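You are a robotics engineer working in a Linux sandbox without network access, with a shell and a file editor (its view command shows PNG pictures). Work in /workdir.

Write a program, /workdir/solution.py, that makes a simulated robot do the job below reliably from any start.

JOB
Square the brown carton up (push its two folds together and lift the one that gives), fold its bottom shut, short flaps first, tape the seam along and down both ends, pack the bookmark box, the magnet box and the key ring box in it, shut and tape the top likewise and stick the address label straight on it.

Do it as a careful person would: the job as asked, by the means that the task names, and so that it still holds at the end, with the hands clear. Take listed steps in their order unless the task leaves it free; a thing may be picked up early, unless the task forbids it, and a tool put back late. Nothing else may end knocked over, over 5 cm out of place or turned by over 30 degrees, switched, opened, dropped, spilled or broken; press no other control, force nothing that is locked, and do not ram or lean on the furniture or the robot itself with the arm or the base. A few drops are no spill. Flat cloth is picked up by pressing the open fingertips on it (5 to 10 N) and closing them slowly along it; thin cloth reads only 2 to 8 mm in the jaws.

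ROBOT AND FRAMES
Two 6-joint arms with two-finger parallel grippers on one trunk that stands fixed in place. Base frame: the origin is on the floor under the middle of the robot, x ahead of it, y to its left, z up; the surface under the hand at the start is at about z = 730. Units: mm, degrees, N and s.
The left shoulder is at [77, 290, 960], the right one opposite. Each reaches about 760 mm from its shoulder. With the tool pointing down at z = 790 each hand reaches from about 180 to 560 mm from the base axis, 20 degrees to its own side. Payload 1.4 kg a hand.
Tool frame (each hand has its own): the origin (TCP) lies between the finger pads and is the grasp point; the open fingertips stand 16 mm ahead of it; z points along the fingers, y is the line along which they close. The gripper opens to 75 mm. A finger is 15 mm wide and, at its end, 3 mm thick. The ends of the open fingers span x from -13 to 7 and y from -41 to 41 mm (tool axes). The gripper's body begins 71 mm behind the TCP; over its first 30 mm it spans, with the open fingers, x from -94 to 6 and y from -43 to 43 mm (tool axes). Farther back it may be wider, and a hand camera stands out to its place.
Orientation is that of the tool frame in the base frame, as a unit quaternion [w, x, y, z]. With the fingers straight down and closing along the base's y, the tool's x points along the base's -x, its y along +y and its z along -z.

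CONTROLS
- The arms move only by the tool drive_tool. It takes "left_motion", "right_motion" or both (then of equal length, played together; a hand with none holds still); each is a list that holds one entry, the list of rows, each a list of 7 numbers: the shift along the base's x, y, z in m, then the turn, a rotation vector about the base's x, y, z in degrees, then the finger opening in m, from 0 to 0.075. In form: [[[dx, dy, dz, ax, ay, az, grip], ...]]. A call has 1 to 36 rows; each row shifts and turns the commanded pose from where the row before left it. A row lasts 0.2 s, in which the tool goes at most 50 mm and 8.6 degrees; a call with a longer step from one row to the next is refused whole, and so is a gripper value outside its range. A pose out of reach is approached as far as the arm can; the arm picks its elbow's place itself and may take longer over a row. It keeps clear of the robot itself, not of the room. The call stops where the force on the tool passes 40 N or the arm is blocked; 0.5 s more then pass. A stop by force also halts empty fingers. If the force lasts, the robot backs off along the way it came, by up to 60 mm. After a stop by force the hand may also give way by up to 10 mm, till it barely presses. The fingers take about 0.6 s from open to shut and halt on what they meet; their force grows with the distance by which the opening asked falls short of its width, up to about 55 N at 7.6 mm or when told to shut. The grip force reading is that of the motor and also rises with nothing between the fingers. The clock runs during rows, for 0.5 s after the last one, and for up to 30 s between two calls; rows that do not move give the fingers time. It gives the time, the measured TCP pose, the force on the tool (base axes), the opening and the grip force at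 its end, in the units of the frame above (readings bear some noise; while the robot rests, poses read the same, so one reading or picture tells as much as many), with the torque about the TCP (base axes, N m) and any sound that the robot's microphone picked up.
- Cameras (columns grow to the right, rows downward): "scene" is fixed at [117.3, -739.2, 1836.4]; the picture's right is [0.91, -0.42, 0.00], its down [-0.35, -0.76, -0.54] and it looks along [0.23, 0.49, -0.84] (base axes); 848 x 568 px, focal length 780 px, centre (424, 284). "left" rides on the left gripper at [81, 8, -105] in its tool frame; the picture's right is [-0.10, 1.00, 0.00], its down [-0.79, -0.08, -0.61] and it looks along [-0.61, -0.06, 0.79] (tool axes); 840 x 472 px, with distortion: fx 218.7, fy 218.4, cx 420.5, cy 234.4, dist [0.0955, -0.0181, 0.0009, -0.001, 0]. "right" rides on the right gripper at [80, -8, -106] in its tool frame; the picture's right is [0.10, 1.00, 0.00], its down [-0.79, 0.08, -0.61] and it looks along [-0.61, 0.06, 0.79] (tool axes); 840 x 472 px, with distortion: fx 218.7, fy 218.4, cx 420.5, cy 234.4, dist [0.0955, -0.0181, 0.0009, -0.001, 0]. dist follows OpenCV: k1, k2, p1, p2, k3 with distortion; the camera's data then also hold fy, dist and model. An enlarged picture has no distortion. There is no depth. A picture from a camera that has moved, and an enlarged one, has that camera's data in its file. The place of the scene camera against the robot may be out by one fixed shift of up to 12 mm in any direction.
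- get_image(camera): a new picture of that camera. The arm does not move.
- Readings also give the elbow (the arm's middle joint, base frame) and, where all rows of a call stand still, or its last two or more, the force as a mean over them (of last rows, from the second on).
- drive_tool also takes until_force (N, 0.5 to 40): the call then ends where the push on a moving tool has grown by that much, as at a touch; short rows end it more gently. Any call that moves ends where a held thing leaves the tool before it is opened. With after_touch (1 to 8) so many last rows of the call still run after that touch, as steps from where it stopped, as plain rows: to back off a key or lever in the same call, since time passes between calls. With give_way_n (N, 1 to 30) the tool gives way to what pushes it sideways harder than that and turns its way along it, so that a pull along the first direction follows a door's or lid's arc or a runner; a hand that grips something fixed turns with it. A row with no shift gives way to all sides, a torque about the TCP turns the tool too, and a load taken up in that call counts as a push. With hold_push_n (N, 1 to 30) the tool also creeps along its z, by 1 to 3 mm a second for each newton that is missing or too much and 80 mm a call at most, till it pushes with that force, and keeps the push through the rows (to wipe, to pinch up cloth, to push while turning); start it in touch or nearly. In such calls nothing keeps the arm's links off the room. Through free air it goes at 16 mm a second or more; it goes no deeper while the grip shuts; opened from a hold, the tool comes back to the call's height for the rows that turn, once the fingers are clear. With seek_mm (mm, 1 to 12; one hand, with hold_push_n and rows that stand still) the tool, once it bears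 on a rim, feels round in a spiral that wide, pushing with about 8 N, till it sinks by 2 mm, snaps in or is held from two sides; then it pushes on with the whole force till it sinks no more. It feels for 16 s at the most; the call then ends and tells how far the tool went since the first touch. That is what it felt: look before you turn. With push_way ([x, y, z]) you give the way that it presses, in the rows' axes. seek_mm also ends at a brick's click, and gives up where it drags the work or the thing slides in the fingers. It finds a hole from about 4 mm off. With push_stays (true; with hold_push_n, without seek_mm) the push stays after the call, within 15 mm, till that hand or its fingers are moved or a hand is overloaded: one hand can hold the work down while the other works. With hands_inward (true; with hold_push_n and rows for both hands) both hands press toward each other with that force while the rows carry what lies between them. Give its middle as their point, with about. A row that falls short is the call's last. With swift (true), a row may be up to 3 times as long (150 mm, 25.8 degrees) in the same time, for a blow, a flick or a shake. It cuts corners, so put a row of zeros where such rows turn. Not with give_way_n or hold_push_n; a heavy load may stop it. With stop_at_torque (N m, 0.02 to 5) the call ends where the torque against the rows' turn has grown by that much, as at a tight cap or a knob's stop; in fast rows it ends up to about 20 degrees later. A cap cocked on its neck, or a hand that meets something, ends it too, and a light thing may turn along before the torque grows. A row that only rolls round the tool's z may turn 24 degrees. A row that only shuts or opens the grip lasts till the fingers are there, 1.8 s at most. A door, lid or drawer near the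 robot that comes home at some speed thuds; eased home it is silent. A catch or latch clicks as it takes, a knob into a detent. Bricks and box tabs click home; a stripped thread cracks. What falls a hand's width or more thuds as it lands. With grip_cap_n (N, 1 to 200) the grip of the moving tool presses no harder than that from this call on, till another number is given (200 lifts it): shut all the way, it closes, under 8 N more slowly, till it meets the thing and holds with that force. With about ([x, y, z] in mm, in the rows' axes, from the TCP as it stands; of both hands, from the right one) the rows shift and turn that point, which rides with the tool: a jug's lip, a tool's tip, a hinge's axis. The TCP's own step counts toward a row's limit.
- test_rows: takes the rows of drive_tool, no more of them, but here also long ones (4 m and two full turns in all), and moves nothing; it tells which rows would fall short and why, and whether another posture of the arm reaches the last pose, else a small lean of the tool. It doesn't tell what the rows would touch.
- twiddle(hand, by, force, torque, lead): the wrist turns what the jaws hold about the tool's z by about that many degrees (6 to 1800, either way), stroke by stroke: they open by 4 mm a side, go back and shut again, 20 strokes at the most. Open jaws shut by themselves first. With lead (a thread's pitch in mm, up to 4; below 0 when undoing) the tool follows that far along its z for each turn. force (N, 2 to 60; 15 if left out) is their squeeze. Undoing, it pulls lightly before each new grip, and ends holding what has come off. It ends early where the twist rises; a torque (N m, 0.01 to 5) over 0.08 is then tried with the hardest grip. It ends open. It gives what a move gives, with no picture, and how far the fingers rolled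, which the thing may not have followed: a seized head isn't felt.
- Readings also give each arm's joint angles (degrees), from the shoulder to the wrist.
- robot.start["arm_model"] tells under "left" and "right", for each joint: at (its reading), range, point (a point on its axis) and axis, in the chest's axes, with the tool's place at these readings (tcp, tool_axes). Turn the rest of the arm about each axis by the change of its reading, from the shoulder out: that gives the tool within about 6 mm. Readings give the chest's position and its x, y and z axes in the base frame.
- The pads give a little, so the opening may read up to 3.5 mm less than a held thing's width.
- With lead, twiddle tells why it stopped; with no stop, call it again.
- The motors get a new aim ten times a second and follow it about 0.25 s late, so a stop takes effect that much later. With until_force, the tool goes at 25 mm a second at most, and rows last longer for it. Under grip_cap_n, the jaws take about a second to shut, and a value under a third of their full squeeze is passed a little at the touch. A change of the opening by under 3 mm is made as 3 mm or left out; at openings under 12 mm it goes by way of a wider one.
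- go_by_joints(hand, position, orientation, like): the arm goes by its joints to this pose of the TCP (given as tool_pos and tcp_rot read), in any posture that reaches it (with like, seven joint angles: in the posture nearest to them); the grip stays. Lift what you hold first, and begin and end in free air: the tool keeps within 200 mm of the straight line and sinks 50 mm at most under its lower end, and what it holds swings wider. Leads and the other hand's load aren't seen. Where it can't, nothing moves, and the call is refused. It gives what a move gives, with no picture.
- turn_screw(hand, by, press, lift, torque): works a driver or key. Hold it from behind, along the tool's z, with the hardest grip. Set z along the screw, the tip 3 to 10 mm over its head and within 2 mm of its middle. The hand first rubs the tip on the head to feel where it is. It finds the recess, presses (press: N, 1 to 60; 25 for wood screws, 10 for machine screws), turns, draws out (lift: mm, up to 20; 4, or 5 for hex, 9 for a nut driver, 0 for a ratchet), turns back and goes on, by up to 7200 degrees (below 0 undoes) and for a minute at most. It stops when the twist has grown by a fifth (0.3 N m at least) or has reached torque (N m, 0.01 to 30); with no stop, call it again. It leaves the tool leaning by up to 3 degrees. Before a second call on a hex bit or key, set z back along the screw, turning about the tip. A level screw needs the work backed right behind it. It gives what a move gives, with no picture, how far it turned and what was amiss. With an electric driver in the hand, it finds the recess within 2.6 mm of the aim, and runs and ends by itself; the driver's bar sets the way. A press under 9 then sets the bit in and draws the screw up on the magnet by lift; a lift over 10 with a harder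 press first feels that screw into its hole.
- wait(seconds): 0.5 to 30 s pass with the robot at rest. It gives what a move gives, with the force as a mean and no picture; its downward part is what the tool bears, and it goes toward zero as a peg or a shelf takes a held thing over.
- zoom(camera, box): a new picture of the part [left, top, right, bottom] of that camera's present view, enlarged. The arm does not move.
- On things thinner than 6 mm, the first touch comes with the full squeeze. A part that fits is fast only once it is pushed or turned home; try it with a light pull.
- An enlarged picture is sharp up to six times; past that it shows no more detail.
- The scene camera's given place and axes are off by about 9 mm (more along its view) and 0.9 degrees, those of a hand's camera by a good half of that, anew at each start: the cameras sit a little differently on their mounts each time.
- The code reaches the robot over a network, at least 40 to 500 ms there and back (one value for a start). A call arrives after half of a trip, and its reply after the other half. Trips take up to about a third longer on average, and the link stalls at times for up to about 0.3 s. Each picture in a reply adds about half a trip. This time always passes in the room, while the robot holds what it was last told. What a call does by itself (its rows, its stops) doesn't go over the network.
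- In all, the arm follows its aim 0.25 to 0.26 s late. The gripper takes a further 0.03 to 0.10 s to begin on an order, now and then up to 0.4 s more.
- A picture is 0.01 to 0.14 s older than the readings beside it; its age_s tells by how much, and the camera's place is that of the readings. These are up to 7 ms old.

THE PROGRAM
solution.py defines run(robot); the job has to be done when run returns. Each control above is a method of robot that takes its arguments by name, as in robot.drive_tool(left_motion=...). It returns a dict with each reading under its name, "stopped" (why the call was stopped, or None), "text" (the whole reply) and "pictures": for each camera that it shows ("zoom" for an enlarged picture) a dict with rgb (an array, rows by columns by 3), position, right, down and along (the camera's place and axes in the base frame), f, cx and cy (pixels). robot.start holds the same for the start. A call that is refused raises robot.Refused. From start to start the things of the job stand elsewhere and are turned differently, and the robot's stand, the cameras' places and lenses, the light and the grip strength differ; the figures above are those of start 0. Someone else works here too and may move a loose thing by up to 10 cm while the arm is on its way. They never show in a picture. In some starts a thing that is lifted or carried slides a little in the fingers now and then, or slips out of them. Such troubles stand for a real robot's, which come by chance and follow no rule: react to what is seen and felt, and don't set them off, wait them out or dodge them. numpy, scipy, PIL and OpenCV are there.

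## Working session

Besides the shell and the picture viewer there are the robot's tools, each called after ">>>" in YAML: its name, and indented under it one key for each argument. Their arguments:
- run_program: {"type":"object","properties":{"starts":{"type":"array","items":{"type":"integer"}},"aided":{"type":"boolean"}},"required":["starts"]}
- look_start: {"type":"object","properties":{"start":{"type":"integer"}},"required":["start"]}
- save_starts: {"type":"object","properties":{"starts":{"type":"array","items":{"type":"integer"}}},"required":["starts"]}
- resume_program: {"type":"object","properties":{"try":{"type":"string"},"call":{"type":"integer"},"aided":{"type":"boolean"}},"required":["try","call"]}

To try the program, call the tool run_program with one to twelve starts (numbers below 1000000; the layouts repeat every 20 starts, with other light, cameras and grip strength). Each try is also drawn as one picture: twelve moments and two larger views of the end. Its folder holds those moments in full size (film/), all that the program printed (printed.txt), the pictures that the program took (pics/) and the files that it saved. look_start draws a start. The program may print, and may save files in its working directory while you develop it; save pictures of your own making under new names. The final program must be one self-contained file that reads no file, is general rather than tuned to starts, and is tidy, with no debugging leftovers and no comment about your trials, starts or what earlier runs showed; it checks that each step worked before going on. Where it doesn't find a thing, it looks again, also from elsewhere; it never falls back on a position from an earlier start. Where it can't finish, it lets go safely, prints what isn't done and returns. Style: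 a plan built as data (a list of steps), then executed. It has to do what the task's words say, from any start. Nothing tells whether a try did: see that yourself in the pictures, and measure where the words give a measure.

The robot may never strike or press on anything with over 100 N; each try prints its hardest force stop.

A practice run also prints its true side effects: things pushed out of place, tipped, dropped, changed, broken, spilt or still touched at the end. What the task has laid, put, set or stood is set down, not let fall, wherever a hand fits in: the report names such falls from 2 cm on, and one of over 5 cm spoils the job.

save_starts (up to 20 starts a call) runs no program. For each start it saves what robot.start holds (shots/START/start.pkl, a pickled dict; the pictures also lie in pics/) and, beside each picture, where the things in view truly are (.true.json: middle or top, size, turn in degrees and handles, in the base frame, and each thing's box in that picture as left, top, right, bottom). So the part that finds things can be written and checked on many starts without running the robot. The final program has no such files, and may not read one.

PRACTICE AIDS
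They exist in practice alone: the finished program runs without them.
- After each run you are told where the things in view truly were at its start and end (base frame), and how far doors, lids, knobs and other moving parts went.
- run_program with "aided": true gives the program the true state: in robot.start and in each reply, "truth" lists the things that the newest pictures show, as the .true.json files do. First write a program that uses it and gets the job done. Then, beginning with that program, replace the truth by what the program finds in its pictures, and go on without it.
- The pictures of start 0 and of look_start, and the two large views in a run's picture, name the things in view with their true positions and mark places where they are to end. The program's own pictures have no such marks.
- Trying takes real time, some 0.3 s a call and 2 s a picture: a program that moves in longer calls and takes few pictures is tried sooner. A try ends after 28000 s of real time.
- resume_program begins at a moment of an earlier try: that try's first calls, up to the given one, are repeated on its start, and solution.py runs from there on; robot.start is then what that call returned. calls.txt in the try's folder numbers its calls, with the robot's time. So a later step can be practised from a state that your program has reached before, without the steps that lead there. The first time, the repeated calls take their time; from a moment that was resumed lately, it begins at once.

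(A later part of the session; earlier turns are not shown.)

```bash
cd /workdir/fin; sed -n 60,224p e_find.py; sed -n 1,110p c_sight.py
```

```text
            directions = np.round(np.degrees(np.arctan2(normals[:, 1], normals[:, 0])) / 22.5).astype(int) % 8
            moved = points[plain].astype("f4") + shifts[:, None]
            pixels = view.pixels(moved)
            shown = view.shows(moved, pixels)
            cell = np.where(shown[..., None], pixels / 2 + 0.5, 0).astype(int)
            score += ((view.edge_maps[directions, cell[..., 1], cell[..., 0]].astype("f4") - 0.4) * shown).sum(1)
        results += [(score[i], replace(shape, centre=shape.centre + shifts[i])) for i in np.argsort(-score)[:12]]
    chosen, samples = [], edge_samples(thing, 4 * thing.spacing)
    for _, shape in sorted(results, key=lambda result: -result[0]):
        points = edge_points(shape, samples)[0]
        if all(np.linalg.norm(points - other, axis=1).max() > 17 for _, other in chosen):
            chosen.append((shape, points))
            if len(chosen) == keep:
                break
    return [shape for shape, _ in chosen]


def edge_offsets(view, pixels, normals, reach):
    """How far along its normal the best edge lies from each pixel, and how strong that is."""
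    offsets = np.arange(-reach - 0.5, reach + 0.51, 0.5)
    grid = (pixels[:, None] + offsets[:, None] * normals[:, None]).astype("f4")
    sideways_ = (1.5 * normals[:, None, ::-1] * (1, -1)).astype("f4")
    slopes = (sum(cv2.remap(image, grid + k * sideways_, None, cv2.INTER_LINEAR) / 3 for k in (-1, 0, 1))
              for image in view.slopes)
    strength = edge_strength(*slopes, normals[:, None, :1], normals[:, None, 1:])
    peaks = (strength[:, 1:-1] >= strength[:, :-2]) & (strength[:, 1:-1] >= strength[:, 2:])
    strength = strength[:, 1:-1] * peaks
    pick = (strength * np.exp(-(offsets[1:-1] / reach) ** 2 / 2)).argmax(1)
    return offsets[1:-1][pick], strength[np.arange(len(pick)), pick]


def refine(thing, views, others, names, reaches=(7, 6, 5, 4, 3, 3, 2.5, 2, 2)):
    """Draws the thing's edges onto those in the views, by varying the named values."""
    match = seen = 0
    for reach in reaches:
        samples = edge_samples(thing)
        points, tangents = edge_points(thing, samples)
        moved = [edge_points(thing.varied(name, 0.1), samples)[0] for name in names]
        screens, rows, found = thing.screens() + others, [], []
        for view in views:
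            pixels, normals, scale = in_picture(view, points, tangents)
            use = view.shows(points, pixels) & (scale > 0.15) & ~hidden(view.centre, points, screens)
            if use.any():
                slopes = [((view.pixels(p[use]) - pixels[use]) * normals[use]).sum(1) / 0.1 for p in moved]
                rows.append(np.reshape(slopes, (len(names), use.sum())).T)
                found.append(edge_offsets(view, pixels[use], normals[use], reach))
        if not rows:
            return Fit(thing, 0, 0)
        rows, (offset, strength) = np.vstack(rows), np.hstack(found)
        change = np.zeros(len(names))
        for _ in range(4):
            weight = strength ** 2 / (1 + ((offset - rows @ change) / (0.4 * reach)) ** 2)
            change = np.linalg.solve(rows.T @ (rows * weight[:, None]) + 0.05 * np.eye(len(names)), rows.T @ (weight * offset))
        for name, amount in zip(names, change):
            thing = thing.varied(name, amount)
        match, seen = float(np.mean(np.minimum(strength / 0.45, 1) ** 2)), len(offset) * thing.spacing
    return Fit(thing, match, seen)


def locate(thing, views, others, spans, free=()):
    """The best fit of a thing within the spans; the values named in free are only refined."""
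    names = [*spans, *free]
    fits = [refine(rough, views, others, names) for rough in rough_fits(thing, views, others, spans)]
    return max(fits, key=lambda fit: (fit.match - 0.3) * fit.seen)


def colours_from_above(views, sheet):
    """Each view's colours on a level sheet, and where it looks down on that steeply enough."""
    points = sheet_points(sheet)
    for view in views:
        colours, valid = view.sample(view.colours(), points)
        valid &= unit(view.centre - points)[..., 2] > 0.5
        valid &= ~hidden(view.centre, points.reshape(-1, 3), ROBOT_BODY).reshape(valid.shape)
        yield view, colours, valid


def table_tints(views):
    """For each camera: how it renders the colour of the table."""
    sheet, tints = from_above(TABLE_Z, 10, 520, 310, 150, -650), {}
    for hand in HANDS:
        colours = np.vstack([c[valid] for view, c, valid in colours_from_above(views, sheet) if view.hand == hand])
        tints[hand] = np.median(colours[colours[:, 0] > np.median(colours[:, 0])], 0)
    return tints


def coloured(hue):
    """A test for one colour, given as its difference from the table's."""
    def likeness(colours):
        return np.clip(2 - 2.5 * np.linalg.norm(colours[..., 1:] - hue, axis=-1) / norm(hue), 0, 1)
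    return likeness


def white_on_dark(colours):
    return np.clip(colours[..., 0] + 0.6, -0.7, 0.7) * coloured(vec(-0.14, -0.26))(colours)


def spot(views, tints, z, likeness, shapes, yaws, near=None, step=3):
    """Where shapes (outline and weight, the later ones on top) best cover a colour, seen from above."""
    sheet = from_above(z, step)
    total = count = 0
    for view, colours, valid in colours_from_above(views, sheet):
        total, count = total + likeness(colours - tints[view.hand]) * valid, count + valid
    image, points = (total / np.maximum(count, 1)).astype("f4"), sheet_points(sheet)
    allowed = True if near is None else np.linalg.norm(points[..., :2] - near[:2], axis=-1) < 170
    radius = int(max(np.linalg.norm(np.array(outline)[:, 0, :2], axis=1).max() for outline, _ in shapes) / step) + 2

    def answer(yaw):
        kernel = np.zeros((2 * radius + 1,) * 2, "f4")
        for outline, weight in shapes:
            corners = radius - (np.array(outline)[:, 0] @ rz(yaw).T)[:, 1::-1] / step
            cv2.fillPoly(kernel, [np.round(corners * 8).astype("i4")], weight, shift=3)
        cover = cv2.filter2D(image, -1, kernel / kernel[kernel > 0].sum(), borderType=cv2.BORDER_CONSTANT) * allowed
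        return float(cover.max()), points.reshape(-1, 3)[cover.argmax()], yaw

    return max(map(answer, yaws), key=lambda result: result[0])


BOXES = {"bookmark box": ((160, 42, 24), vec(-0.34, -0.05)),
         "magnet box": ((110, 55, 32), vec(-0.06, 0.17)),
         "key ring box": ((85, 52, 28), vec(0.18, -0.37))}
TEAL = vec(-0.8, -0.25)
NEARBY = {"x": 7, "y": 7, "yaw": 6}


def find_box(name, views, tints, others, near=None, floor=TABLE_Z):
    size, hue = BOXES[name]
    shapes = [(rectangle(0, 0, size[0] / 2 + 12, size[1] / 2 + 12, 0), -0.5), (rectangle(0, 0, size[0] / 2, size[1] / 2, 0), 1)]
    cover, place, yaw = spot(views, tints, floor + 0.7 * size[2], coloured(hue), shapes, range(-90, 90, 15), near)
    box = Box(at_height(place, floor + size[2] / 2), rz(yaw), size)
    return locate(box, views, others, {"x": 21, "y": 21, "yaw": 90}) if cover > 0.2 else Fit(box, 0, 0)


def find_gun(views, tints, others, near=None):
    shapes = [(circle(*GUN_HUB[:2], 50, 0), -1), (circle(*GUN_HUB[:2], 36, 0), 1), (rectangle(-88, -17, 64, 13, 0), 1)]
    cover, place, yaw = spot(views, tints, TABLE_Z + 50, coloured(TEAL), shapes, range(-180, 180, 5), near)
    gun = Gun(at_height(place, TABLE_Z + 29), rz(yaw))
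    return locate(gun, views, others, {"x": 14, "y": 14, "yaw": 12}) if cover > 0.2 else Fit(gun, 0, 0)


def find_feeder(views, tints, others, near=None):
    shapes = [(rectangle(25, 0, 59, 60, 0), -1.5), (rectangle(0, 0, *LABEL_HALF, 0), 1)]
    cover, place, yaw = spot(views, tints, TABLE_Z + 75, white_on_dark, shapes, range(-80, 81, 5), near)
    feeder = Feeder(place, rz(yaw))
    return locate(feeder, views, others, NEARBY) if cover > 0.2 else Fit(feeder, 0, 0)


def find_leaflet(views, face):
    """Fits the leaflet's outline, starting from points on its face."""
    middle = np.median(face, 0)
    normal = np.linalg.svd(face - face.mean(0), full_matrices=False)[2][2]
    rotation = rz(wrap(heading(normal), 0, 180))
    foot = middle - rotation @ ry(30)[:, 2] * (middle[2] - TABLE_Z) / cos_sin(30)[0]
    options = [Leaflet(foot + rotation @ (0, shift, 0), rotation) for shift in range(-140, 141, 8)]
    fits = [refine(leaflet, views, ROBOT_BODY, (), (4,)) for leaflet in options]
    return refine(max(fits, key=lambda fit: fit.match).thing, views, ROBOT_BODY, ("x", "y", "yaw"))


def find_table(views, others):
    rough = locate(Table(vec(220, 250, TABLE_Z), np.eye(3)), views[::2], others, {"x": 130, "y": 110})
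    return refine(rough.thing, views, others, ("x", "y", "z", "yaw", "roll", "pitch"))


def find_flat_carton(views, others):
    carton = Carton(vec(400, -240, 0), ry(-90), 3.0).resting()
    return locate(carton, views, others, {"x": 170, "y": 190, "yaw": 50})


# ---------------------------------------------------------------- the hand cameras

SLOPE_SCALE = 8192  # slopes of colour are kept as whole numbers


def edge_strength(slope_x, slope_y, cos, sin):
    """From 0 to 1: how clearly the colour changes in one direction, and in that alone."""
    across = np.linalg.norm(slope_x * cos + slope_y * sin, axis=-1)
    along = np.linalg.norm(slope_y * cos - slope_x * sin, axis=-1)
    change = np.maximum(across - along, 0)
    return change / (change + 0.025 * SLOPE_SCALE)


class View:
    """A hand camera's picture, with the arms as they stood."""

    def __init__(self, rig, hand):
        picture = rig.robot.get_image(camera=hand)["pictures"][hand]
        self.hand, self.rgb = hand, picture["rgb"]
        self.focal, self.middle = vec(picture["f"], picture["fy"]), vec(picture["cx"], picture["cy"])
        self.distortion = vec(*picture["dist"])
        self.stance = {h: (rig[h].loaded_joints(), rig[h].gap()) for h in HANDS}
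        self.place(rig)

    def place(self, rig):
        """Works out where the camera was, and how far each of its rays gets before it meets an arm."""
        self.centre, self.rotation = rig[self.hand].model.camera(self.stance[self.hand][0])
        bulk = np.vstack([balls(h, rig[h].model.links(q + rig[h].model.error(q)), gap) for h, (q, gap) in self.stance.items()])
        local, radius = (bulk[:, :3] - self.centre) @ self.rotation, bulk[:, 3]
        distance = np.linalg.norm(local, axis=1)
        keep = (distance > 2.6 * radius) & (distance > 60)
        local, radius, distance = local[keep], radius[keep] + 4, distance[keep]
        height, width = self.rgb.shape[:2]
        grid = np.stack(np.meshgrid(np.arange(2, width, 4), np.arange(2, height, 4)), -1)
        hit = self.rays(grid).astype("f4") @ unit(local).T.astype("f4") > np.sqrt(1 - (radius / distance) ** 2)
        order = np.argsort(distance)
        self.free_range = np.where(hit.any(-1), distance[order][hit[..., order].argmax(-1)], np.inf)

    def colours(self):
        """Logarithms of brightness, of red over green and of green over blue."""
        red, green, blue = cv2.split(np.log(self.rgb.astype("f4") + 8))
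        return cv2.merge([cv2.GaussianBlur(layer, (0, 0), blur)
                          for layer, blur in (((red + green + blue) / 3, 0.9), (red - green, 1.4), (green - blue, 1.4))])

    @cached_property
    def slopes(self):
        layers = self.colours() * np.float32((1, 2.5, 1.5))
        return [cv2.Sobel(layers, -1, *order, scale=SLOPE_SCALE / 8).astype("i2") for order in ((1, 0), (0, 1))]

    @cached_property
    def edge_maps(self):
        """At half size, for each of eight directions: how much of an edge lies near each pixel."""
        spread = cv2.getStructuringElement(cv2.MORPH_ELLIPSE, (7, 7))
        slopes = [slope.astype("f4") for slope in self.slopes]
        maps = (cv2.dilate(edge_strength(*slopes, *cos_sin(22.5 * k)), spread) for k in range(8))
        return np.array([cv2.GaussianBlur(image, (0, 0), 2)[::2, ::2].astype("f2") for image in maps])

    def rays(self, pixels):
        """Directions in the camera's own frame."""
        lens = np.array([[self.focal[0], 0, self.middle[0]], [0, self.focal[1], self.middle[1]], [0, 0, 1]])
        flat = cv2.undistortPointsIter(pixels.reshape(-1, 1, 2).astype("f4"), lens, self.distortion, None, None,
                                       (cv2.TERM_CRITERIA_COUNT, 20, 0)).reshape(pixels.shape)
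        return unit(np.concatenate([flat, np.ones(pixels.shape[:-1] + (1,))], -1))

    def pixels(self, points):
        local = (points - self.centre) @ self.rotation
        depth = np.maximum(local[..., 2], 1e-3)
        x, y = local[..., 0] / depth, local[..., 1] / depth
        k1, k2, p1, p2, _ = self.distortion
        r2 = np.minimum(x * x + y * y, 4.5)
        gain = 1 + k1 * r2 + k2 * r2 * r2
        bent = (x * gain + 2 * p1 * x * y + p2 * (r2 + 2 * x * x), y * gain + p1 * (r2 + 2 * y * y) + 2 * p2 * x * y)
        return np.stack(bent, -1) * self.focal + self.middle

    def shows(self, points, pixels=None):
        """Which points are in the picture, with no arm before them."""
        pixels = self.pixels(points) if pixels is None else pixels
        size = self.rgb.shape[1::-1]
        inside = ((pixels > 4) & (pixels < np.subtract(size, 5))).all(-1)
        cell = np.where(inside[..., None], pixels / 4, 0).astype(int)
        return inside & (self.free_range[cell[..., 1], cell[..., 0]] > np.linalg.norm(points - self.centre, axis=-1))

    def sample(self, image, points):
        """An image of this view at a grid of points, and where that is valid."""
        pixels = self.pixels(points).astype("f4")
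        values = cv2.remap(image, pixels[..., 0], pixels[..., 1], cv2.INTER_CUBIC, borderMode=cv2.BORDER_REPLICATE)
        return values, self.shows(points, pixels)


Sheet = namedtuple("Sheet", "origin across down size")
Sheet.__doc__ = "A plane seen as an image: the place of its first pixel, a pixel's two steps, width and height."


def sheet_points(sheet, pixels=None):
    if pixels is None:
        pixels = np.stack(np.meshgrid(*(np.arange(n, dtype="f4") for n in sheet.size)), -1)
    return sheet.origin + pixels[..., :1] * sheet.across + pixels[..., 1:] * sheet.down


def from_above(z, step=1.0, far=850, near=120, left=420, right=-760):
    return Sheet(vec(far, left, z), vec(0, -step, 0), vec(-step, 0, 0),
                 (int((left - right) / step), int((far - near) / step)))


# ---------------------------------------------------------------- calibration

LEAFLET_NORMAL = ry(30)[:, 0]
CALIBRATION_SHEETS = (from_above(TABLE_Z), Sheet(vec(640, 250, TABLE_Z) + 380 * ry(30)[:, 2], vec(0, -1, 0),
```

```bash
cd /workdir/fin; cat >> i_fold.py <<'E'


def long_pinch(carton, side, angle, grip=0.0):
    """The left hand on the left end of a long flap."""
    sign = 1 if side == "far" else -1
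    return Aim(carton.on_flap(side, angle, 58, 86 * sign), carton.rotation @ ry(-sign * angle) @ leaning(-90, 76), grip)


def shorts_hold(carton, up=0):
    """The open right hand with a fingertip on each short flap."""
    return tip_at(carton.at(-35 - 0.15 * max(0, up - 40), 0, 42 + up), carton.rotation @ leaning(0, 15 + max(0, up - 40) / 9), 75.0)


def far_press(carton, angle, lift):
    return tip_at(carton.on_flap("far", angle, 62, -45, lift), carton.rotation @ ry(-18) @ leaning(-90))


def near_press(carton, angle, lift, force=0.0):
    """The left hand with one fingertip on the near flap; when that is flat, the other is on the far flap."""
    c, s = cos_sin(angle)
    aim = tip_at(carton.on_flap("near", angle, 62, -72, lift) + 19 * carton.rotation[:, 0], carton.rotation @ leaning(-90, 40), 34.0)
    return aim.pushing(carton.rotation @ (force * c, 0, -force * s))


def long_moments(carton):
    pinches = [long_pinch(carton, side, angle, 30.0).back(back) for side, angle, back in
               (("far", 0, 0), ("far", 66, 0), ("far", 66, 70), ("near", 0, 70), ("near", 68, 0), ("near", 38, 70))]
    others = [shorts_hold(carton, 125), shorts_hold(carton), far_press(carton, 66, 5).up(70), far_press(carton, 90, 2)]
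    return [{LEFT: aim} for aim in pinches + [near_press(carton, 36, 20).up(45)]] + [{RIGHT: aim} for aim in others]


def pinch_long(job, side):
    rig = job.rig
    job.approach(CARTON, {LEFT: long_pinch(job.carton, side, job.carton.flap(side), 50.0).back(70)}, SIDES)
    aim = long_pinch(job.carton, side, job.carton.flap(side), 50.0)
    rig.move({LEFT: aim.back(55)})
    rig.settle(LEFT)
    rig.move({LEFT: aim}, speed=15)
    rig.grip([LEFT], 0.0)
    if rig[LEFT].gap() < 1.5:
        raise Trouble(f"the {side} flap is not between the fingers")


def bend_long(job, carton, side, *angles):
    job.rig.move(*({LEFT: long_pinch(carton, side, angle)} for angle in angles), turn=5)
    job.carton = job.carton.folded(**{side: angles[-1]})


def leave_long(job, opening):
    job.rig.grip([LEFT], opening)
    job.rig.move({LEFT: job.rig[LEFT].aim.back(70)}, loose=True)


def fold_far(job, place):
    """Draws the carton to its place by the far flap, and folds that over the short flaps. The right hand holds it."""
    rig = job.rig
    job.park(RIGHT)
    pinch_long(job, "far")
    rig.move(*({LEFT: long_pinch(stage, "far", 0)} for stage in between(job.carton, place, 5)), speed=12, turn=4)
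    job.carton = job.carton.placed(place.centre, place.yaw).folded(far=0)
    rig.travel({RIGHT: shorts_hold(job.carton, 125)})
    if not job.glance(CARTON, HANDS, ["shear", *SIDES]):
        raise Trouble("the carton has not come along")
    carton = job.carton
    rig.move({RIGHT: shorts_hold(carton, 40)})
    rig.settle(RIGHT)
    rig.move({RIGHT: shorts_hold(carton)}, speed=10)
    bend_long(job, place, "far", 10, 20, 30, 42)
    rig.move({RIGHT: shorts_hold(carton, 115)}, {LEFT: long_pinch(place, "far", 54)},
             {LEFT: long_pinch(place, "far", 66), RIGHT: far_press(carton, 66, 5).up(70)}, {RIGHT: far_press(carton, 66, 5).up(10)})
    rig.move({RIGHT: far_press(carton, 66, -2)}, speed=5)
    leave_long(job, 26.0)
    rig.move({RIGHT: far_press(carton, 78, 0)}, {RIGHT: far_press(carton, 90, 2).pushing(-8 * UP)}, speed=8)
    job.carton = carton.folded(far=90, left=90, right=90)
    if rig[RIGHT].here().point[2] > carton.at(0, 0, 62)[2]:
        raise Trouble("the far flap does not go down")


def fold_near(job):
    """Folds the near flap down. The left hand takes over both long flaps."""
    rig = job.rig
    pinch_long(job, "near")
    bend_long(job, job.carton, "near", 10, 20, 30, 42, 54, 68, 54, 38)
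    leave_long(job, 34.0)
    job.carton = job.carton.folded(near=25)
    job.approach(CARTON, {LEFT: near_press(job.carton, 36, 20).up(45)}, ["near"])
    carton = job.carton
    rig.settle(LEFT)
    rig.move({LEFT: near_press(carton, 36, 15)})
    rig.move(*({LEFT: near_press(carton, angle, 2, force)} for angle, force in ((36, 0), (48, 1), (60, 2.5), (75, 4), (90, 6))),
             speed=8, loose=True)
    rig.move({LEFT: near_press(carton, 90, 5, 12), RIGHT: rig[RIGHT].aim.up(3)}, speed=4, loose=True)
    rig.move({RIGHT: rig[RIGHT].aim.up(70)})
    job.carton = carton.folded(near=90)


def fold_longs(job):
    """Folds both long flaps down where the carton can be taped, and keeps the left hand on them."""
    fold_far(job, taping_place(job))
    fold_near(job)
    job.rig.travel({RIGHT: shorts_hold(job.carton, 125).moved(job.carton.rotation @ (-20, -120, 0))})
    if not job.glance(CARTON, HANDS, ["shear", "far", "near"]) or min(job.carton.flap("far"), job.carton.flap("near")) < 78:
        raise Trouble("the long flaps are not held down")
    job.holding = True
E
cat > j_tape.py <<'E'


# ---------------------------------------------------------------- taping

GUN_UPRIGHT = rz(-90) @ np.array([[0, 1, 0], [0, 0, -1], [-1, 0, 0]])
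Stop = namedtuple("Stop", "along height pitch against force", defaults=(None, 0.0))
Stop.__doc__ = "A place of the gun's roller along the seam and over the top, the gun's pitch, and what it bears on."
RIGHT_END, TOP, LEFT_END = (0, 1, 0), (0, 0, -1), (0, -1, 0)
BESIDE = Stop(-200, 30, 5)
SET_ON = [Stop(-165, -30, 5), Stop(-150, -42, 2), Stop(-135, -42, 2)]
UP_THE_END = [Stop(-128, -42, 2, RIGHT_END), *(Stop(-125, height, 2, RIGHT_END, 4.5) for height in (-42, -24, -6)),
              Stop(-124, 7, 2, RIGHT_END, 1), Stop(-120, 16, 4, RIGHT_END), Stop(-108, 15, 8, RIGHT_END)]
FIRST_HALF = [Stop(along, 11.5, 10, TOP, 7) for along in (-104, -80, -55, -30, -5, 15)]
SECOND_HALF = [Stop(along, 11.5, pitch, TOP, 7) for along, pitch in ((40, 20), (62, 30), (84, 40), (104, 48))]
DOWN_THE_END = [Stop(135, 14, 50, TOP), Stop(140, -20, 50), Stop(132, -22, 50),
                *(Stop(125, height, 50, LEFT_END, 4.5) for height in (-22, -8, -25, -42)), Stop(140, -42, 50, LEFT_END)]
TEAR_OFF = [Stop(along, -42, pitch) for along, pitch in
            ((160, 45), (175, 35), (190, 25), (200, 20), (210, 15), (220, 10), (230, 10), (240, 10))] + [Stop(240, 40, 10)]


def roller_aim(held, carton, stop):
    """The aim that brings the gun, as it lies in the hand, to a stop."""
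    rotation = carton.rotation @ GUN_UPRIGHT @ rz(stop.pitch)
    gun = Gun(carton.at(0, stop.along, 52.7 + stop.height) - rotation @ GUN_ROLLER, rotation)
    return replace(held.aim_for(gun), at=held.at(*GUN_ROLLER), push=stop.force * carton.rotation @ (stop.against or NO_PUSH))


def anchor(carton, up=0, out=0):
    """The left fingertips on the far flap, where they keep the carton from sliding."""
    return tip_at(carton.at(50 + 60 * out, -15 + 45 * out, 55.7 + up), carton.rotation @ leaning(-135, 48, -30))


def taping_ease(job, carton, floor):
    held = job.things[GUN].seen_from(working_grasp(job.things[GUN]))
    stops = (BESIDE, SET_ON[1], FIRST_HALF[0], SECOND_HALF[-1], DOWN_THE_END[0], DOWN_THE_END[-1], *TEAR_OFF[-2:])
    moments = [{RIGHT: roller_aim(held, carton, stop), "cargo": {RIGHT: held}} for stop in stops]
    moments += [{LEFT: aim} for aim in (near_press(carton, 90, 5), anchor(carton, 37, 1), anchor(carton), anchor(carton, 70))]
    return min(job.rig.ease(moments, [CARTON, GUN], floor), carton_ease(job, long_moments(carton), between(job.carton, carton, 2), floor))


def taping_place(job):
    spots = nearest_first(both_ways(15, 3), both_ways(20, 3), both_ways(5, 2))
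    return choose((job.carton.placed(vec(410 + x, -100 + y, 0), 46 + yaw) for x, y, yaw in spots),
                  partial(taping_ease, job), "tape the carton", enough=16)


def roll(job, stops):
    """Takes the gun through the stops, at each making up for what it is off, except against the carton."""
    arm = job.rig[RIGHT]
    for stop in stops:
        job.rig.move({RIGHT: roller_aim(arm.cargo, job.carton, stop)}, speed=8, turn=4)
        arm.correct(0.7, job.carton.rotation @ (stop.against or NO_PUSH))


def sight_gun(job):
    """Measures how the gun lies in the hand."""
    arm, views = job.rig[RIGHT], [View(job.rig, hand) for hand in HANDS]
    here = arm.here()
    fit = refine(arm.cargo.carried(here), views, ROBOT_BODY + job.carton.blocks(), ("x", "y", "z", "roll", "pitch", "turn"))
    if fit.match < GOOD_MATCH:
        raise Trouble("the tape gun can't be made out in the hand")
    arm.cargo = fit.thing.seen_from(here)


def lay_tape(job):
    """Runs one strip up the right end, along the seam and down the left end, and tears it off."""
    rig, carton = job.rig, job.carton
    roll(job, SET_ON + UP_THE_END + FIRST_HALF)
    job.holding = False
    clear = rig[LEFT].aim.up(30)
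    rig.move({LEFT: rig[LEFT].aim.up(0)}, speed=4, loose=True)
    rig.move({LEFT: clear}, {LEFT: clear.moved(carton.rotation @ (70, 20, 15))}, {LEFT: anchor(carton, 37, 1)}, loose=True)
    roll(job, SECOND_HALF)
    rig.move({LEFT: anchor(carton, 27)}, {LEFT: anchor(carton, 3)})
    rig.move({LEFT: anchor(carton).pushing(-13 * UP)}, speed=5)
    roll(job, DOWN_THE_END)
    rig.move({LEFT: anchor(carton, 70)})
    job.park(LEFT)
    roll(job, TEAR_OFF)


def tape(job):
    rig = job.rig
    if rig[RIGHT].cargo is None:
        job.gun_rest = job.things[GUN]
        pick_gun(job, working_grasp)
        rig.move({RIGHT: rig[RIGHT].aim.up(120)}, speed=15)
    rig.travel({RIGHT: roller_aim(rig[RIGHT].cargo, job.carton, BESIDE)}, speed=30)
    rig.settle(RIGHT)
    sight_gun(job)
    lay_tape(job)


def lay_gun_down(job):
    rig = job.rig
    rig.travel({RIGHT: rig[RIGHT].cargo.aim_for(job.gun_rest).up(110)}, speed=30)
    set_down(job, RIGHT, GUN, job.gun_rest, 60.0)
    rig.move({RIGHT: rig[RIGHT].aim.up(100)})
    job.find(GUN, RIGHT)
E
cd ../dev; cat ed.py; cat dry3.py; cat why.py; grep -n "def stand_path" -A16 c*.py | head -30
```

```text
import os
def sub(f,a,b):
    f=f if '/' in f else '/workdir/fin/'+[n for n in sorted(os.listdir('/workdir/fin')) if n.startswith(f)][0]
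    s=open(f).read(); assert s.count(a)==1,(f,s.count(a),a); open(f,'w').write(s.replace(a,b))
"""dry3.py FIRST LAST LAYOUTS... : plans steps on a mock from the surveyed state"""
import sys; sys.path.insert(0,'/workdir/dev')
from off import *
import time,traceback,io
mod.DRY=True; mod.print=print=builtins.print
class Mock:
    class Refused(Exception): pass
    def __init__(s,job): s.job=job; s.rows=0; s.calls=0; s.n=0; s.pics=0; s.truth={}
    def drive_tool(s,**k):
        rig=s.job.rig; r={**rig[LEFT].reading,**rig[RIGHT].reading,'stopped':None,'text':''}; s.calls+=1
        for h in HANDS:
            if h+'_motion' not in k: continue
            rows=k[h+'_motion'][0]; p,R=rig[h].sent; s.rows+=len(rows); assert 0<len(rows)<=36
            if k.get('until_force')==4: rows=rows[:max(1,len(rows)//2)]; r['stopped']="as much as was asked; on the row's line"
            for w in rows:
                assert norm(w[:3])<.0501 and norm(w[3:6])<8.61 and 0<=w[6]<=.075,w
                p=p+np.array(w[:3])*1000; R=spin(w[3:6])@R; r[h+'_finger_gap']=w[6]*1000
            if r[h+'_finger_gap']==0:
                f=sys._getframe(); r[h+'_finger_gap']=rig[h].gap() if rig[h].cargo is not None else 3
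                while f:
                    if f.f_code.co_name=='pick_box': r[h+'_finger_gap']=BOXES[f.f_locals['name']][0][1]-2
                    if f.f_code.co_name=='pick_gun': r[h+'_finger_gap']=22
                    f=f.f_back
            q,m=inverse(h,p,R); x,y,z,w=Rotation.from_matrix(R).as_quat()
            r.update({h+'_tool_pos':p,h+'_tcp_rot':[w,x,y,z],h+'_joint angles':np.insert(q,2,0)})
        return r
    def wait(s,**k): return {**s.job.rig[LEFT].reading,**s.job.rig[RIGHT].reading,'stopped':None,'text':''}
class NoView:
    def __init__(s,rig,hand): rig.robot.pics+=1
mod.View=NoView; mod.locate=lambda t,*a,**k: Fit(t,1,1000); mod.refine=mod.locate; Job.accept=mod._accept; Rig.settle=lambda *a:None
_choose=mod.choose; CH=[]
def choose(options,score,what,enough=25,least=2):
    t=time.process_time(); o,m=best(options,score,enough)
    if not what.startswith('look') or m<least: CH.append(f'{"".join(w[0] for w in what.split())}:{m:.0f}'+(f'@{o.centre[0]:.0f},{o.centre[1]:.0f},{o.yaw:.0f}' if isinstance(o,Thing) else f'={o}' if isinstance(o,(int,float)) else '')+(f'({time.process_time()-t:.0f}s)' if time.process_time()-t>4 else ''))
    if m<least: raise Trouble('no room to '+what)
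    return o
mod.choose=choose
def surveyed(n):
    f=sorted(g for g in glob.glob('/workdir/runs/*/state01_*.pkl') if int(g.split('start')[1].split('/')[0])%20==n and int(g.split('/')[3][:3])>=72)
    if f: return undump(open(f[-1],'rb').read())
    job=obj('072_start6','state01'); T=true_things(n); th=job.things
    if os.path.exists(f'/tmp/off/things{n}.pkl'):
        L=undump(open(f'/tmp/off/things{n}.pkl','rb').read())
        for t in L:
            name={Feeder:FEEDER,Carton:CARTON,Gun:GUN,Table:'table',Leaflet:'leaflet'}.get(type(t)) or next(k for k in BOXES if BOXES[k][0]==tuple(t.size))
            th[name]=t
        return job
if __name__=='__main__':
  first,last=int(sys.argv[1]),int(sys.argv[2])
  for n in map(int,sys.argv[3:] or range(20)):
    job=surveyed(n) if first==1 else undump(open(f'/tmp/off/dry{n}_{first}.pkl','rb').read()) if os.path.exists(f'/tmp/off/dry{n}_{first}.pkl') else None
    if job is None: continue
    m=job.rig.robot=Mock(job); CH.clear(); t=time.process_time(); res='ok'
    for k in range(first,last+1):
        if os.path.exists(f'/tmp/off/dry{n}_{k+1}.pkl'): os.remove(f'/tmp/off/dry{n}_{k+1}.pkl')
    for k in range(first,last+1):
        try: PLAN[k].action(job,*PLAN[k].arguments)
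        except Exception as e:
            res=f'FAIL {k} {e!r:.90} '+' '.join(f'{f.name}:{f.lineno}' for f in traceback.extract_tb(e.__traceback__)[1:][-4:]); job.rig.robot=None; dump(job,f'/tmp/off/fail{n}.pkl'); break
        job.rig.robot=None; dump(job,f'/tmp/off/dry{n}_{k+1}.pkl'); job.rig.robot=m
    print(n,res,f'{m.calls}c {m.pics}p {time.process_time()-t:.0f}s',*(CH if os.environ.get('V') or res!='ok' else []),flush=True)
from dry3 import *
def part(i,n):
    F=2*len(FINGER)
    return 'finger' if i<F else 'body' if i<TOOL_BALLS-1 else 'cam' if i==TOOL_BALLS-1 else 'cargo' if i<n-ARM_BALLS else ['wrist']*3+['elbow']+['fore']*7+['upper']*5 and (['wrist']*3+['elbow']+['fore']*7+['upper']*5)[i-n+ARM_BALLS]
def why(job,moments,without=(CARTON,),below=20):
    rig=job.rig; out=[]
    for k,m in enumerate(moments):
        B=[]
        for h in sorted(m.keys()&HANDS):
            aim=m[h]; q,mg=rig[h].solve(aim)
            if q is None: out.append(f'{k}{h[0]}:far{mg:.0f}'); continue
            qr=q-rig[h].model.offsets; j=np.minimum(qr-LIMITS[:,0],LIMITS[:,1]-qr).argmin()
            if 3*mg<below: out.append(f'{k}{h[0]}:J{j+1}={qr[j]:.0f}({3*mg:.0f})')
            own=balls(h,rig[h].model.links(q),aim.grip,m.get('cargo',{}).get(h)); B.append(own)
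            S={'robot':ROBOT_BODY,**{n:t.blocks() for n,t in job.things.items() if n not in without and n!='table'}}
            for n,b in S.items():
                g=gaps(own[:-5,:3],stacked(b)).min(0)-own[:-5,3]
                if g.min()<below: out.append(f'{k}{h[0]}:{part(g.argmin(),len(own))}-{n.split()[0]}({g.min():.0f})')
            for n,b in (('table',job.things['table'].blocks()),('at',m['at'].blocks() if 'at' in m else [])):
                if not b: continue
                depth=np.linalg.norm(((own[:,:3]-aim.tcp)@aim.rotation-TIP)[:,::2],axis=1); depth[TOOL_BALLS:len(own)-ARM_BALLS]=0
                c=np.where(depth>26,(gaps(own[:,:3],stacked(b)).min(0)-own[:,3])*np.maximum(1,90/np.maximum(depth,1)),1e9)
                if c.min()<below: out.append(f'{k}{h[0]}:{part(c.argmin(),len(own))}-{n}({c.min():.0f})')
        if len(B)>1 and apart(*B)<below: out.append(f'{k}:arms({apart(*B):.0f})')
    return ' '.join(out)
def near(job,t,without=(CARTON,)):
    return ' '.join(f'{n.split()[0]}:{g:.0f}' for n,g in [(n,gaps(t.outline,stacked(b)).min()) for n,b in {'robot':ROBOT_BODY,**{n:x.blocks() for n,x in job.things.items() if n not in without and n!='table'}}.items()] if g<30)
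def state(n,k):
    job=undump(open(f'/tmp/off/dry{n}_{k}.pkl' if k else f'/tmp/off/fail{n}.pkl','rb').read()); job.rig.robot=Mock(job); return job
c5.py:1:def stand_path(c0,R0,th,ends,spot,yaw1,a,ga,m,side=1,deep=32):
c5.py-2-    """hand poses and tube poses for raising the tube by its upper flap"""
c5.py-3-    s=V(0,-np.cos(np.radians(th)),np.sin(np.radians(th))); pin=V(-ends[0]+deep,a,0)+81.7*s
c5.py-4-    z=Rz(ga)@V(1,0,0); Rt=frame(z,side*np.cross([0,0,1],z))
c5.py-5-    yaw0=np.degrees(np.arctan2(R0[1,0],R0[0,0])); p0=c0+R0@pin; R1=Rz(yaw1)@Ry(90); p1=V(*spot,0)+R1@pin; o=[]
c5.py-6-    for tau,k,up in((0,0,0),(10,0,2),(20,0,5),(30,0,10),(45,0,22),(60,.2,30),(75,.6,30),(90,1,20)):
c5.py-7-        Y=Rz(yaw0+(yaw1-yaw0)*k); R=Y@Ry(tau); p=p0+(p1-p0)*tau/90; p[2]=730+lowest(R,th,ends)+(R@pin)[2]+up
c5.py-8-        o.append((p,Y@Ry(max(tau,m))@Rt,p-R@pin,R))
c5.py-9-    return o
c5.py-10-def stand_plan(h,c0,R0,th,ends,spot,yaw1,m,obs=()):
c5.py-11-    best=(-1e9,); TB=tube_boxes(c0,R0,th,ends)
c5.py-12-    for a in(0,30,60):
c5.py-13-        for ga in range(-60,-14,15):
c5.py-14-            P=stand_path(c0,R0,th,ends,spot,yaw1,a,ga,m); p,R=P[0][:2]; q,k=ik(h,p,R)
c5.py-15-            if q is None or k<best[0]: continue
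c5.py-16-            k=min(k,slack(h,p-55*R[:,2],R,60,obs),*[10+2*gap_to(hull(h,p,R,60,q),B) for B in TB])
c5.py-17-            for p,R,_,_ in P:
```

```bash
cd /workdir/fin; cat > k_turn.py <<'E'


# ---------------------------------------------------------------- turning the carton over

def best_tool(job, usual, moments, floor=-math.inf, enough=12):
    """Of the tool orientations round a usual heading, tilt and roll: the one that suits the moments, and the margin."""
    tools = (leaning(*np.add(usual, change)) for change in nearest_first(both_ways(20, 2), both_ways(10, 1), both_ways(30, 1)))
    return best(tools, lambda tool, low: job.rig.ease(moments(tool), [CARTON], max(low, floor)), enough)


def steering_tip(carton, hand, tool, off=0):
    """The fingertips on a long wall, where they turn the carton to the left."""
    return tip_at(carton.at(SIDE[hand] * (86.4 + off), SIDE[hand] * 70, 15), tool)


def steering_tools(job, target, floor=-math.inf):
    def moments(hand, tool):
        return [{hand: steering_tip(job.carton, hand, tool, 25).up(60)},
                *({hand: steering_tip(place, hand, tool), "at": place} for place in (job.carton, target))]
    return {hand: best_tool(job, usual, partial(moments, hand), floor) for hand, usual in ((LEFT, (-100, 50, -150)), (RIGHT, (80, 40, 150)))}


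def steer(job, target):
    """Turns and slides the upright carton between two fingertips."""
    rig, tools = job.rig, steering_tools(job, target)

    def tips(place, off=0, up=0):
        return {hand: steering_tip(place, hand, tools[hand][0], off).up(up) for hand in HANDS}

    job.approach(CARTON, tips(job.carton, 25, 60))
    rig.move(tips(job.carton, 25))
    rig.settle(*HANDS)
    rig.move(*(tips(place) for place in [job.carton, *between(job.carton, target, 4)]), speed=8)
    job.carton = target
    rig.move(tips(target, 25), tips(target, 25, 60))
    if not job.glance(CARTON, HANDS, spans={"x": 21, "y": 21, "yaw": 12}):
        job.find(CARTON, RIGHT)


def tipped(carton, angle):
    """The carton, standing on its flaps, tipped about the lower edge of the near one."""
    rotation = carton.rotation @ ry(-angle)
    return replace(carton, centre=carton.at(-83.4, 0, -131) + rotation @ (83.4, 0, 131), rotation=rotation)


def lying(carton):
    """The carton once it has been tipped onto its near wall, with its open end as the one to be worked on."""
    return Carton(tipped(carton, 90).centre, rz(carton.yaw + 180) @ ry(-90), under=90.0).resting()


def tipping_push(carton, tool, angle, off=0):
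    return tip_at(tipped(carton, angle).at(86.4 + off, 0, 37), tool)


def foot_stop(carton, tool, off=0):
    return tip_at(carton.at(-88.4 - off, 0, -123), tool)


def receiver(carton, angle, back=0):
    """The right fingers under the upper edge of the near wall."""
    rotation = sideways(carton.yaw - 15, np.interp(angle, (70, 85), (15, 30)), 1)
    point = tipped(carton, angle).at(-83.4, 0, 53) + (22 - back) * rotation[:, 2] - 6 * UP
    return tip_at(at_height(point, max(point[2], TABLE_Z + 7)), rotation)


def tipping_tools(job, carton, floor=-math.inf):
    def pushes(tool):
        return [{LEFT: tipping_push(carton, tool, angle), "at": tipped(carton, angle)} for angle in (0, 20, 40)]

    def stops(tool):
        return [{RIGHT: foot_stop(carton, tool), "at": tipped(carton, 20)}, {RIGHT: foot_stop(carton, tool, 40).up(60)}]

    return {LEFT: best_tool(job, (-80, 50, -90), pushes, floor), RIGHT: best_tool(job, (60, 60, 90), stops, floor)}


def packing_stands(carton):
    spots = nearest_first(both_ways(20, 2), both_ways(20, 2), both_ways(10, 1))
    upright = Carton(vec(0, 0, 0), np.eye(3), under=carton.under).resting()
    return [upright.placed(vec(400 + x, -200 + y, 0), yaw - 165) for x, y, yaw in spots]


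def second_raisings(job, carton, count=12):
    stands = [stand for stand in packing_stands(carton) if job.space(stand, CARTON) > 25][:count]
    pinches = nearest_first((-30, 0, -60), (30, 45, 15), (20, 28, 35))
    return (raising(carton, stand, along, skew, dip, -1) for stand in stands for along, skew, dip in pinches)


def turning_ease(job, carton, floor):
    moments = [{RIGHT: receiver(carton, angle, back)} for angle, back in ((44, 40), (44, 0), (70, 0), (85, 0), (85, 45))]
    least = carton_ease(job, moments, [tipped(carton, angle) for angle in (0, 45, 90)], floor)
    for tools in (tipping_tools, steering_tools):
        if least > floor:
            least = min(least, *(margin for _, margin in tools(job, carton, floor).values()))
    if least > floor:
        ways = second_raisings(job, lying(carton), 1)
        least = min(least, best(ways, lambda way, low: raising_ease(job, way, max(low, floor)), least)[1])
    return least


def set_sideways(job):
    """Turns the carton until it can be tipped to the right."""
    job.find(CARTON, RIGHT)
    spots = nearest_first(both_ways(15, 2), both_ways(20, 2), both_ways(6, 1))
    target = choose((job.carton.placed(vec(400 + x, -50 + y, 0), 78 + yaw) for x, y, yaw in spots),
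                    partial(turning_ease, job), "turn the carton over", enough=10, least=-2)
    for _ in range(3):
        if abs(wrap(job.carton.yaw - target.yaw)) < 7 and norm(job.carton.centre - target.centre) < 25:
            return
        steer(job, target)


def tip_over(job):
    """Tips the carton with the left hand and lowers it onto its side with the right."""
    rig = job.rig
    (push_tool, _), (stop_tool, _) = tipping_tools(job, job.carton).values()
    job.approach(CARTON, {LEFT: tipping_push(job.carton, push_tool, 0, 25), RIGHT: foot_stop(job.carton, stop_tool, 40).up(60)})
    carton = job.carton
    push, stop = partial(tipping_push, carton, push_tool), partial(foot_stop, carton, stop_tool)
    rig.move({LEFT: push(0, 20), RIGHT: stop(20).up(6)})
    rig.settle(*HANDS)
    rig.move({RIGHT: stop()}, speed=8)
    rig.move(*({LEFT: push(angle)} for angle in range(0, 21, 5)), speed=6)
    rig.move({RIGHT: stop(20).back(70)}, {RIGHT: receiver(carton, 44, 40)})
    rig.settle(RIGHT)
    rig.move({RIGHT: receiver(carton, 44)}, speed=15)
    rig.move(*({LEFT: push(angle)} for angle in range(25, 41, 5)), speed=6)
    rig.move({LEFT: push(40, 30)})
    rig.move(*({RIGHT: receiver(carton, angle)} for angle in range(50, 86, 5)), speed=8)
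    rig.move({RIGHT: receiver(carton, 85, 45)}, speed=5)
    job.carton = lying(carton)
    rig.move({RIGHT: rig[RIGHT].aim.up(100)})
    job.find(CARTON, LEFT, SIDES, {"x": 21, "y": 21, "yaw": 12})


def stand_on_bottom(job):
    if job.carton.rotation[2, 2] < 0.5:
        raise_carton(job, LEFT, partial(second_raisings, job))
        job.carton = job.carton.turned_about()
    job.park(LEFT)
    job.find(CARTON, RIGHT, SIDES, {"x": 21, "y": 21, "yaw": 12})
E
cat > l_pack.py <<'E'


# ---------------------------------------------------------------- packing

Berth = namedtuple("Berth", "across along end")
Berth.__doc__ = "A box's place on the carton's floor, and the end of the carton that the fingers lean to."
BERTHS = {"bookmark box": Berth(-37, 0, 1), "magnet box": Berth(32, -48, -1), "key ring box": Berth(32, 60, 1)}
CARTON_FLOOR = -47


def packing_grasp(name):
    """The box is held off its middle, so that the gripper stays in the middle of the carton."""
    berth = BERTHS[name]
    return Grasp(15, 27 - berth.along * berth.end, 0, 0)


def berthed(carton, name, up=0, lean=0):
    """A box in its berth, or above it and nearer the carton's middle."""
    berth, size = BERTHS[name], BOXES[name][0]
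    across = berth.across * np.interp(up, (30, 100), (1, 0.4))
    rotation = carton.rotation @ ry(-lean * np.sign(berth.across)) @ rz(90 * berth.end)
    return Box(carton.at(across, berth.along, CARTON_FLOOR + size[2] / 2 + size[1] / 2 * cos_sin(lean)[1] + up), rotation, size)


def facing_right_hand(box):
    """The box, seen so that its x points away from the right shoulder."""
    return box.placed(box.centre, wrap(box.yaw, heading(box.centre - SHOULDER[RIGHT]), 180))


def handing_ease(job, name, box, floor):
    box = facing_right_hand(box)
    least = grasp_ease(job, RIGHT, name, box, packing_grasp(name), floor)
    return min(least, job.rig.ease([{RIGHT: box_aim(box, packing_grasp(name)).up(130)}], [name], floor))


def hand_over(job, name):
    """Has the left hand lay a box where the right hand can take it, unless it lies there."""
    if handing_ease(job, name, job.things[name], 8) > 8:
        return
    spots = nearest_first(both_ways(25, 3), both_ways(20, 3), (0, 25, 50))
    places = (job.things[name].placed(vec(350 + x, y, 0), yaw) for x, y, yaw in spots)
    places = list(itertools.islice((place for place in places if job.space(place, name) > 22 and handing_ease(job, name, place, 14) > 14), 12))
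    move, margin = best_move(job, LEFT, name, [place.placed(place.centre, place.yaw + flip) for place in places for flip in (0, 180)])
    if margin < 2:
        raise Trouble(f"the {name} can't be taken where it lies")
    move_box(job, LEFT, name, *move)


def pack(job, name):
    rig, arm = job.rig, job.rig[RIGHT]
    hand_over(job, name)
    job.park(LEFT)
    job.things[name] = facing_right_hand(job.things[name])
    pick_box(job, RIGHT, name, packing_grasp(name))
    held = arm.cargo

    def over(up, lean=8):
        return held.aim_for(berthed(job.carton, name, up, lean))

    job.approach(CARTON, {RIGHT: over(200, 0)}, SIDES)
    rig.move({RIGHT: over(200, 0)})
    rig.settle(RIGHT)
    rig.move({RIGHT: over(100, 0)}, {RIGHT: over(45)}, speed=12)
    rig.settle(RIGHT)
    rig.move({RIGHT: over(1)}, speed=5)
    arm.cargo = None
    opening = held.size[1] + 10
    rig.grip([RIGHT], opening)
    rig.move(*({RIGHT: over(up, lean).gripping(opening)} for up, lean in ((45, 8), (100, 0), (190, 0))), speed=14, loose=True)
    job.things[name] = berthed(job.carton, name)
    if not job.glance(name, [RIGHT], spans={"x": 14, "y": 14}):
        raise Trouble(f"the {name} is not to be seen in the carton")
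    del job.things[name]


def bring_before(job):
    """Sets the packed carton before the robot."""
    carry(job, folding_place(job))
E
cat > m_label.py <<'E'


# ---------------------------------------------------------------- the label

LABEL_PINCH = vec(-3, 0, 16)  # in the tool frame
LABEL_ACROSS = 38  # from the seam to the label's middle
Hold = namedtuple("Hold", "skew dip side")


def label_pinch(feeder, hold, depth):
    """The left fingers above and below the label's free end, so deep over it."""
    rotation = sideways(feeder.yaw + hold.skew, hold.dip, hold.side)
    point = feeder.at(20 - LABEL_HALF[0], 0, 0) + (depth - 20) * rz(feeder.yaw + hold.skew)[:, 0]
    return tip_at(point, rotation, 26.0, LABEL_PINCH)


def label_lay(carton, hold, along, up):
    rotation = sideways(carton.yaw - 90 + hold.skew, hold.dip + 5, hold.side)
    return tip_at(carton.at(LABEL_ACROSS, along, 52.7 + up), rotation, 0.0, LABEL_PINCH)


def dab(carton, along, up=0, across=0):
    return tip_at(carton.at(LABEL_ACROSS + across, along, 52.7 + up), carton.rotation @ leaning(30, 25, -60))


def peeling(feeder, hold):
    aim = label_pinch(feeder, hold, 20).gripping(0.0)
    return [aim.moved(feeder.rotation @ (-back, 0, up)) for back, up in ((20, 5), (60, 15), (100, 35), (125, 70))]


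def label_ease(job, hold, floor):
    feeder, carton = job.things[FEEDER], job.carton
    taking = [label_pinch(feeder, hold, -35), label_pinch(feeder, hold, 20), *peeling(feeder, hold)]
    laying = [label_lay(carton, hold, along, up) for along, up in ((28, 85), (37, 8), (82, 8), (150, 50))]
    return min(job.rig.ease([{LEFT: aim} for aim in taking], [FEEDER], floor),
               job.rig.ease([{LEFT: aim, "at": carton} for aim in laying], [CARTON], floor))


def take_label(job):
    rig = job.rig
    job.park(RIGHT)
    job.find(FEEDER, LEFT)
    holds = (Hold(*values) for values in nearest_first(both_ways(12, 3), (15, 22, 30), (1, -1)))
    hold = choose(holds, partial(label_ease, job), "take the label", enough=10, least=0)
    job.approach(FEEDER, {LEFT: label_pinch(job.things[FEEDER], hold, -35).up(25)})
    feeder = job.things[FEEDER]
    rig.move({LEFT: label_pinch(feeder, hold, -25)})
    rig.settle(LEFT)
    rig.move({LEFT: label_pinch(feeder, hold, 20)}, speed=10)
    rig.settle(LEFT)
    rig.grip([LEFT], 0.0)
    rig.move(*({LEFT: aim} for aim in peeling(feeder, hold)), speed=8)
    rig[LEFT].cargo = Label(vec(-3, 0, 16) + (0, 0, 37), np.column_stack([UP, (1, 0, 0), (0, 1, 0)]))
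    return hold


def stick_label(job):
    rig = job.rig
    job.find(CARTON, RIGHT)
    hold = take_label(job)
    job.approach(CARTON, {LEFT: label_lay(job.carton, hold, 28, 85), RIGHT: dab(job.carton, -60, 70)})
    carton = job.carton
    for along, up in ((28, 55), (34, 30), (37, 8)):
        rig.move({LEFT: label_lay(carton, hold, along, up)}, speed=6)
        rig.settle(LEFT)
    rig.move({RIGHT: dab(carton, -40, 25)})
    rig.settle(RIGHT)
    for along in (-40, -15):
        rig.move({RIGHT: dab(carton, along, 12)}, {RIGHT: dab(carton, along).pushing(-7 * UP)}, speed=4)
    rig[LEFT].cargo = None
    rig.grip([LEFT], 14.0)
    rig.move({LEFT: label_lay(carton, hold, 82, 8).gripping(14.0)}, speed=5, loose=True)
    rig.move({LEFT: label_lay(carton, hold, 150, 50).gripping(14.0), RIGHT: dab(carton, -15, 14)})
    for along, across in ((15, 0), (42, -20), (42, 20), (-42, 20), (-42, -20)):
        over = {RIGHT: dab(carton, along, 14, across)}
        rig.move(over, speed=15)
        rig.move({RIGHT: dab(carton, along, 0, across).pushing(-6 * UP)}, over, speed=5)
    rig.move({RIGHT: dab(carton, -40, 80)})
    job.park(*HANDS)
E
cd ../dev; python3 - <<'E'
from ed import sub
sub('z','''    Step("fold the bottom's short flaps", fold_shorts),
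''','''    Step("fold the bottom's short flaps", fold_shorts),
    Step("fold the bottom's long flaps", fold_longs),
    Step("tape the bottom", tape),
    Step("lay the tape gun down", lay_gun_down),
    Step("set the carton sideways", set_sideways),
    Step("tip it over", tip_over),
    Step("stand it on its bottom", stand_on_bottom),
    *(Step(f"pack the {name}", pack, (name,)) for name in BOXES),
    Step("bring the carton before the robot", bring_before),
    Step("fold the top's short flaps", fold_shorts),
    Step("fold the top's long flaps", fold_longs),
    Step("tape the top", tape),
    Step("lay the tape gun down again", lay_gun_down),
    Step("stick the label on", stick_label),
    Step("put the tape gun back", return_gun),
''')
sub('f','self.tints = self.gun_home = None','self.tints = self.gun_home = self.gun_rest = None\n        self.holding = False  # whether the left hand keeps the long flaps down')
sub('z','if arm.cargo is not None or norm(','if arm.cargo is not None or hand == LEFT and job.holding or norm(')
sub('/workdir/dev/hook.py',"job = undump(zlib.decompress(base64.b64decode(RESUME[1]))); RIG[:] = [job.rig]; Job = lambda robot: job","job = undump(zlib.decompress(base64.b64decode(RESUME[1]))); RIG[:] = [job.rig]; Job = lambda robot: job; job.__dict__.setdefault('holding', False)")
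E
ls /tmp/off/dry*_7.pkl | wc -l; (V=1 timeout 550 python3 dry3.py 7 22 3 2 ) 2>&1 | cut -c1-600
```

```text
15
3 FAIL 18 Trouble('no room to tape the carton') fold_longs:2274 taping_place:2322 choose:35 202c 45p 6s ttc:19@410,-100,46 ttco:16@430,-50,72 stcu:20 stcu:20 ftsf:34@380,-80,0 ttc:-4@440,-140,46
2 FAIL 21 Trouble('no free way for the left and right hand') stick_label:2657 approach:1541 travel:584 284c 58p 6s ttc:22@410,-100,46 ttco:16@400,-50,78 stcu:20 stcu:20 ftsf:34@380,-80,0 ttc:7@455,-160,51 ttl:4
```

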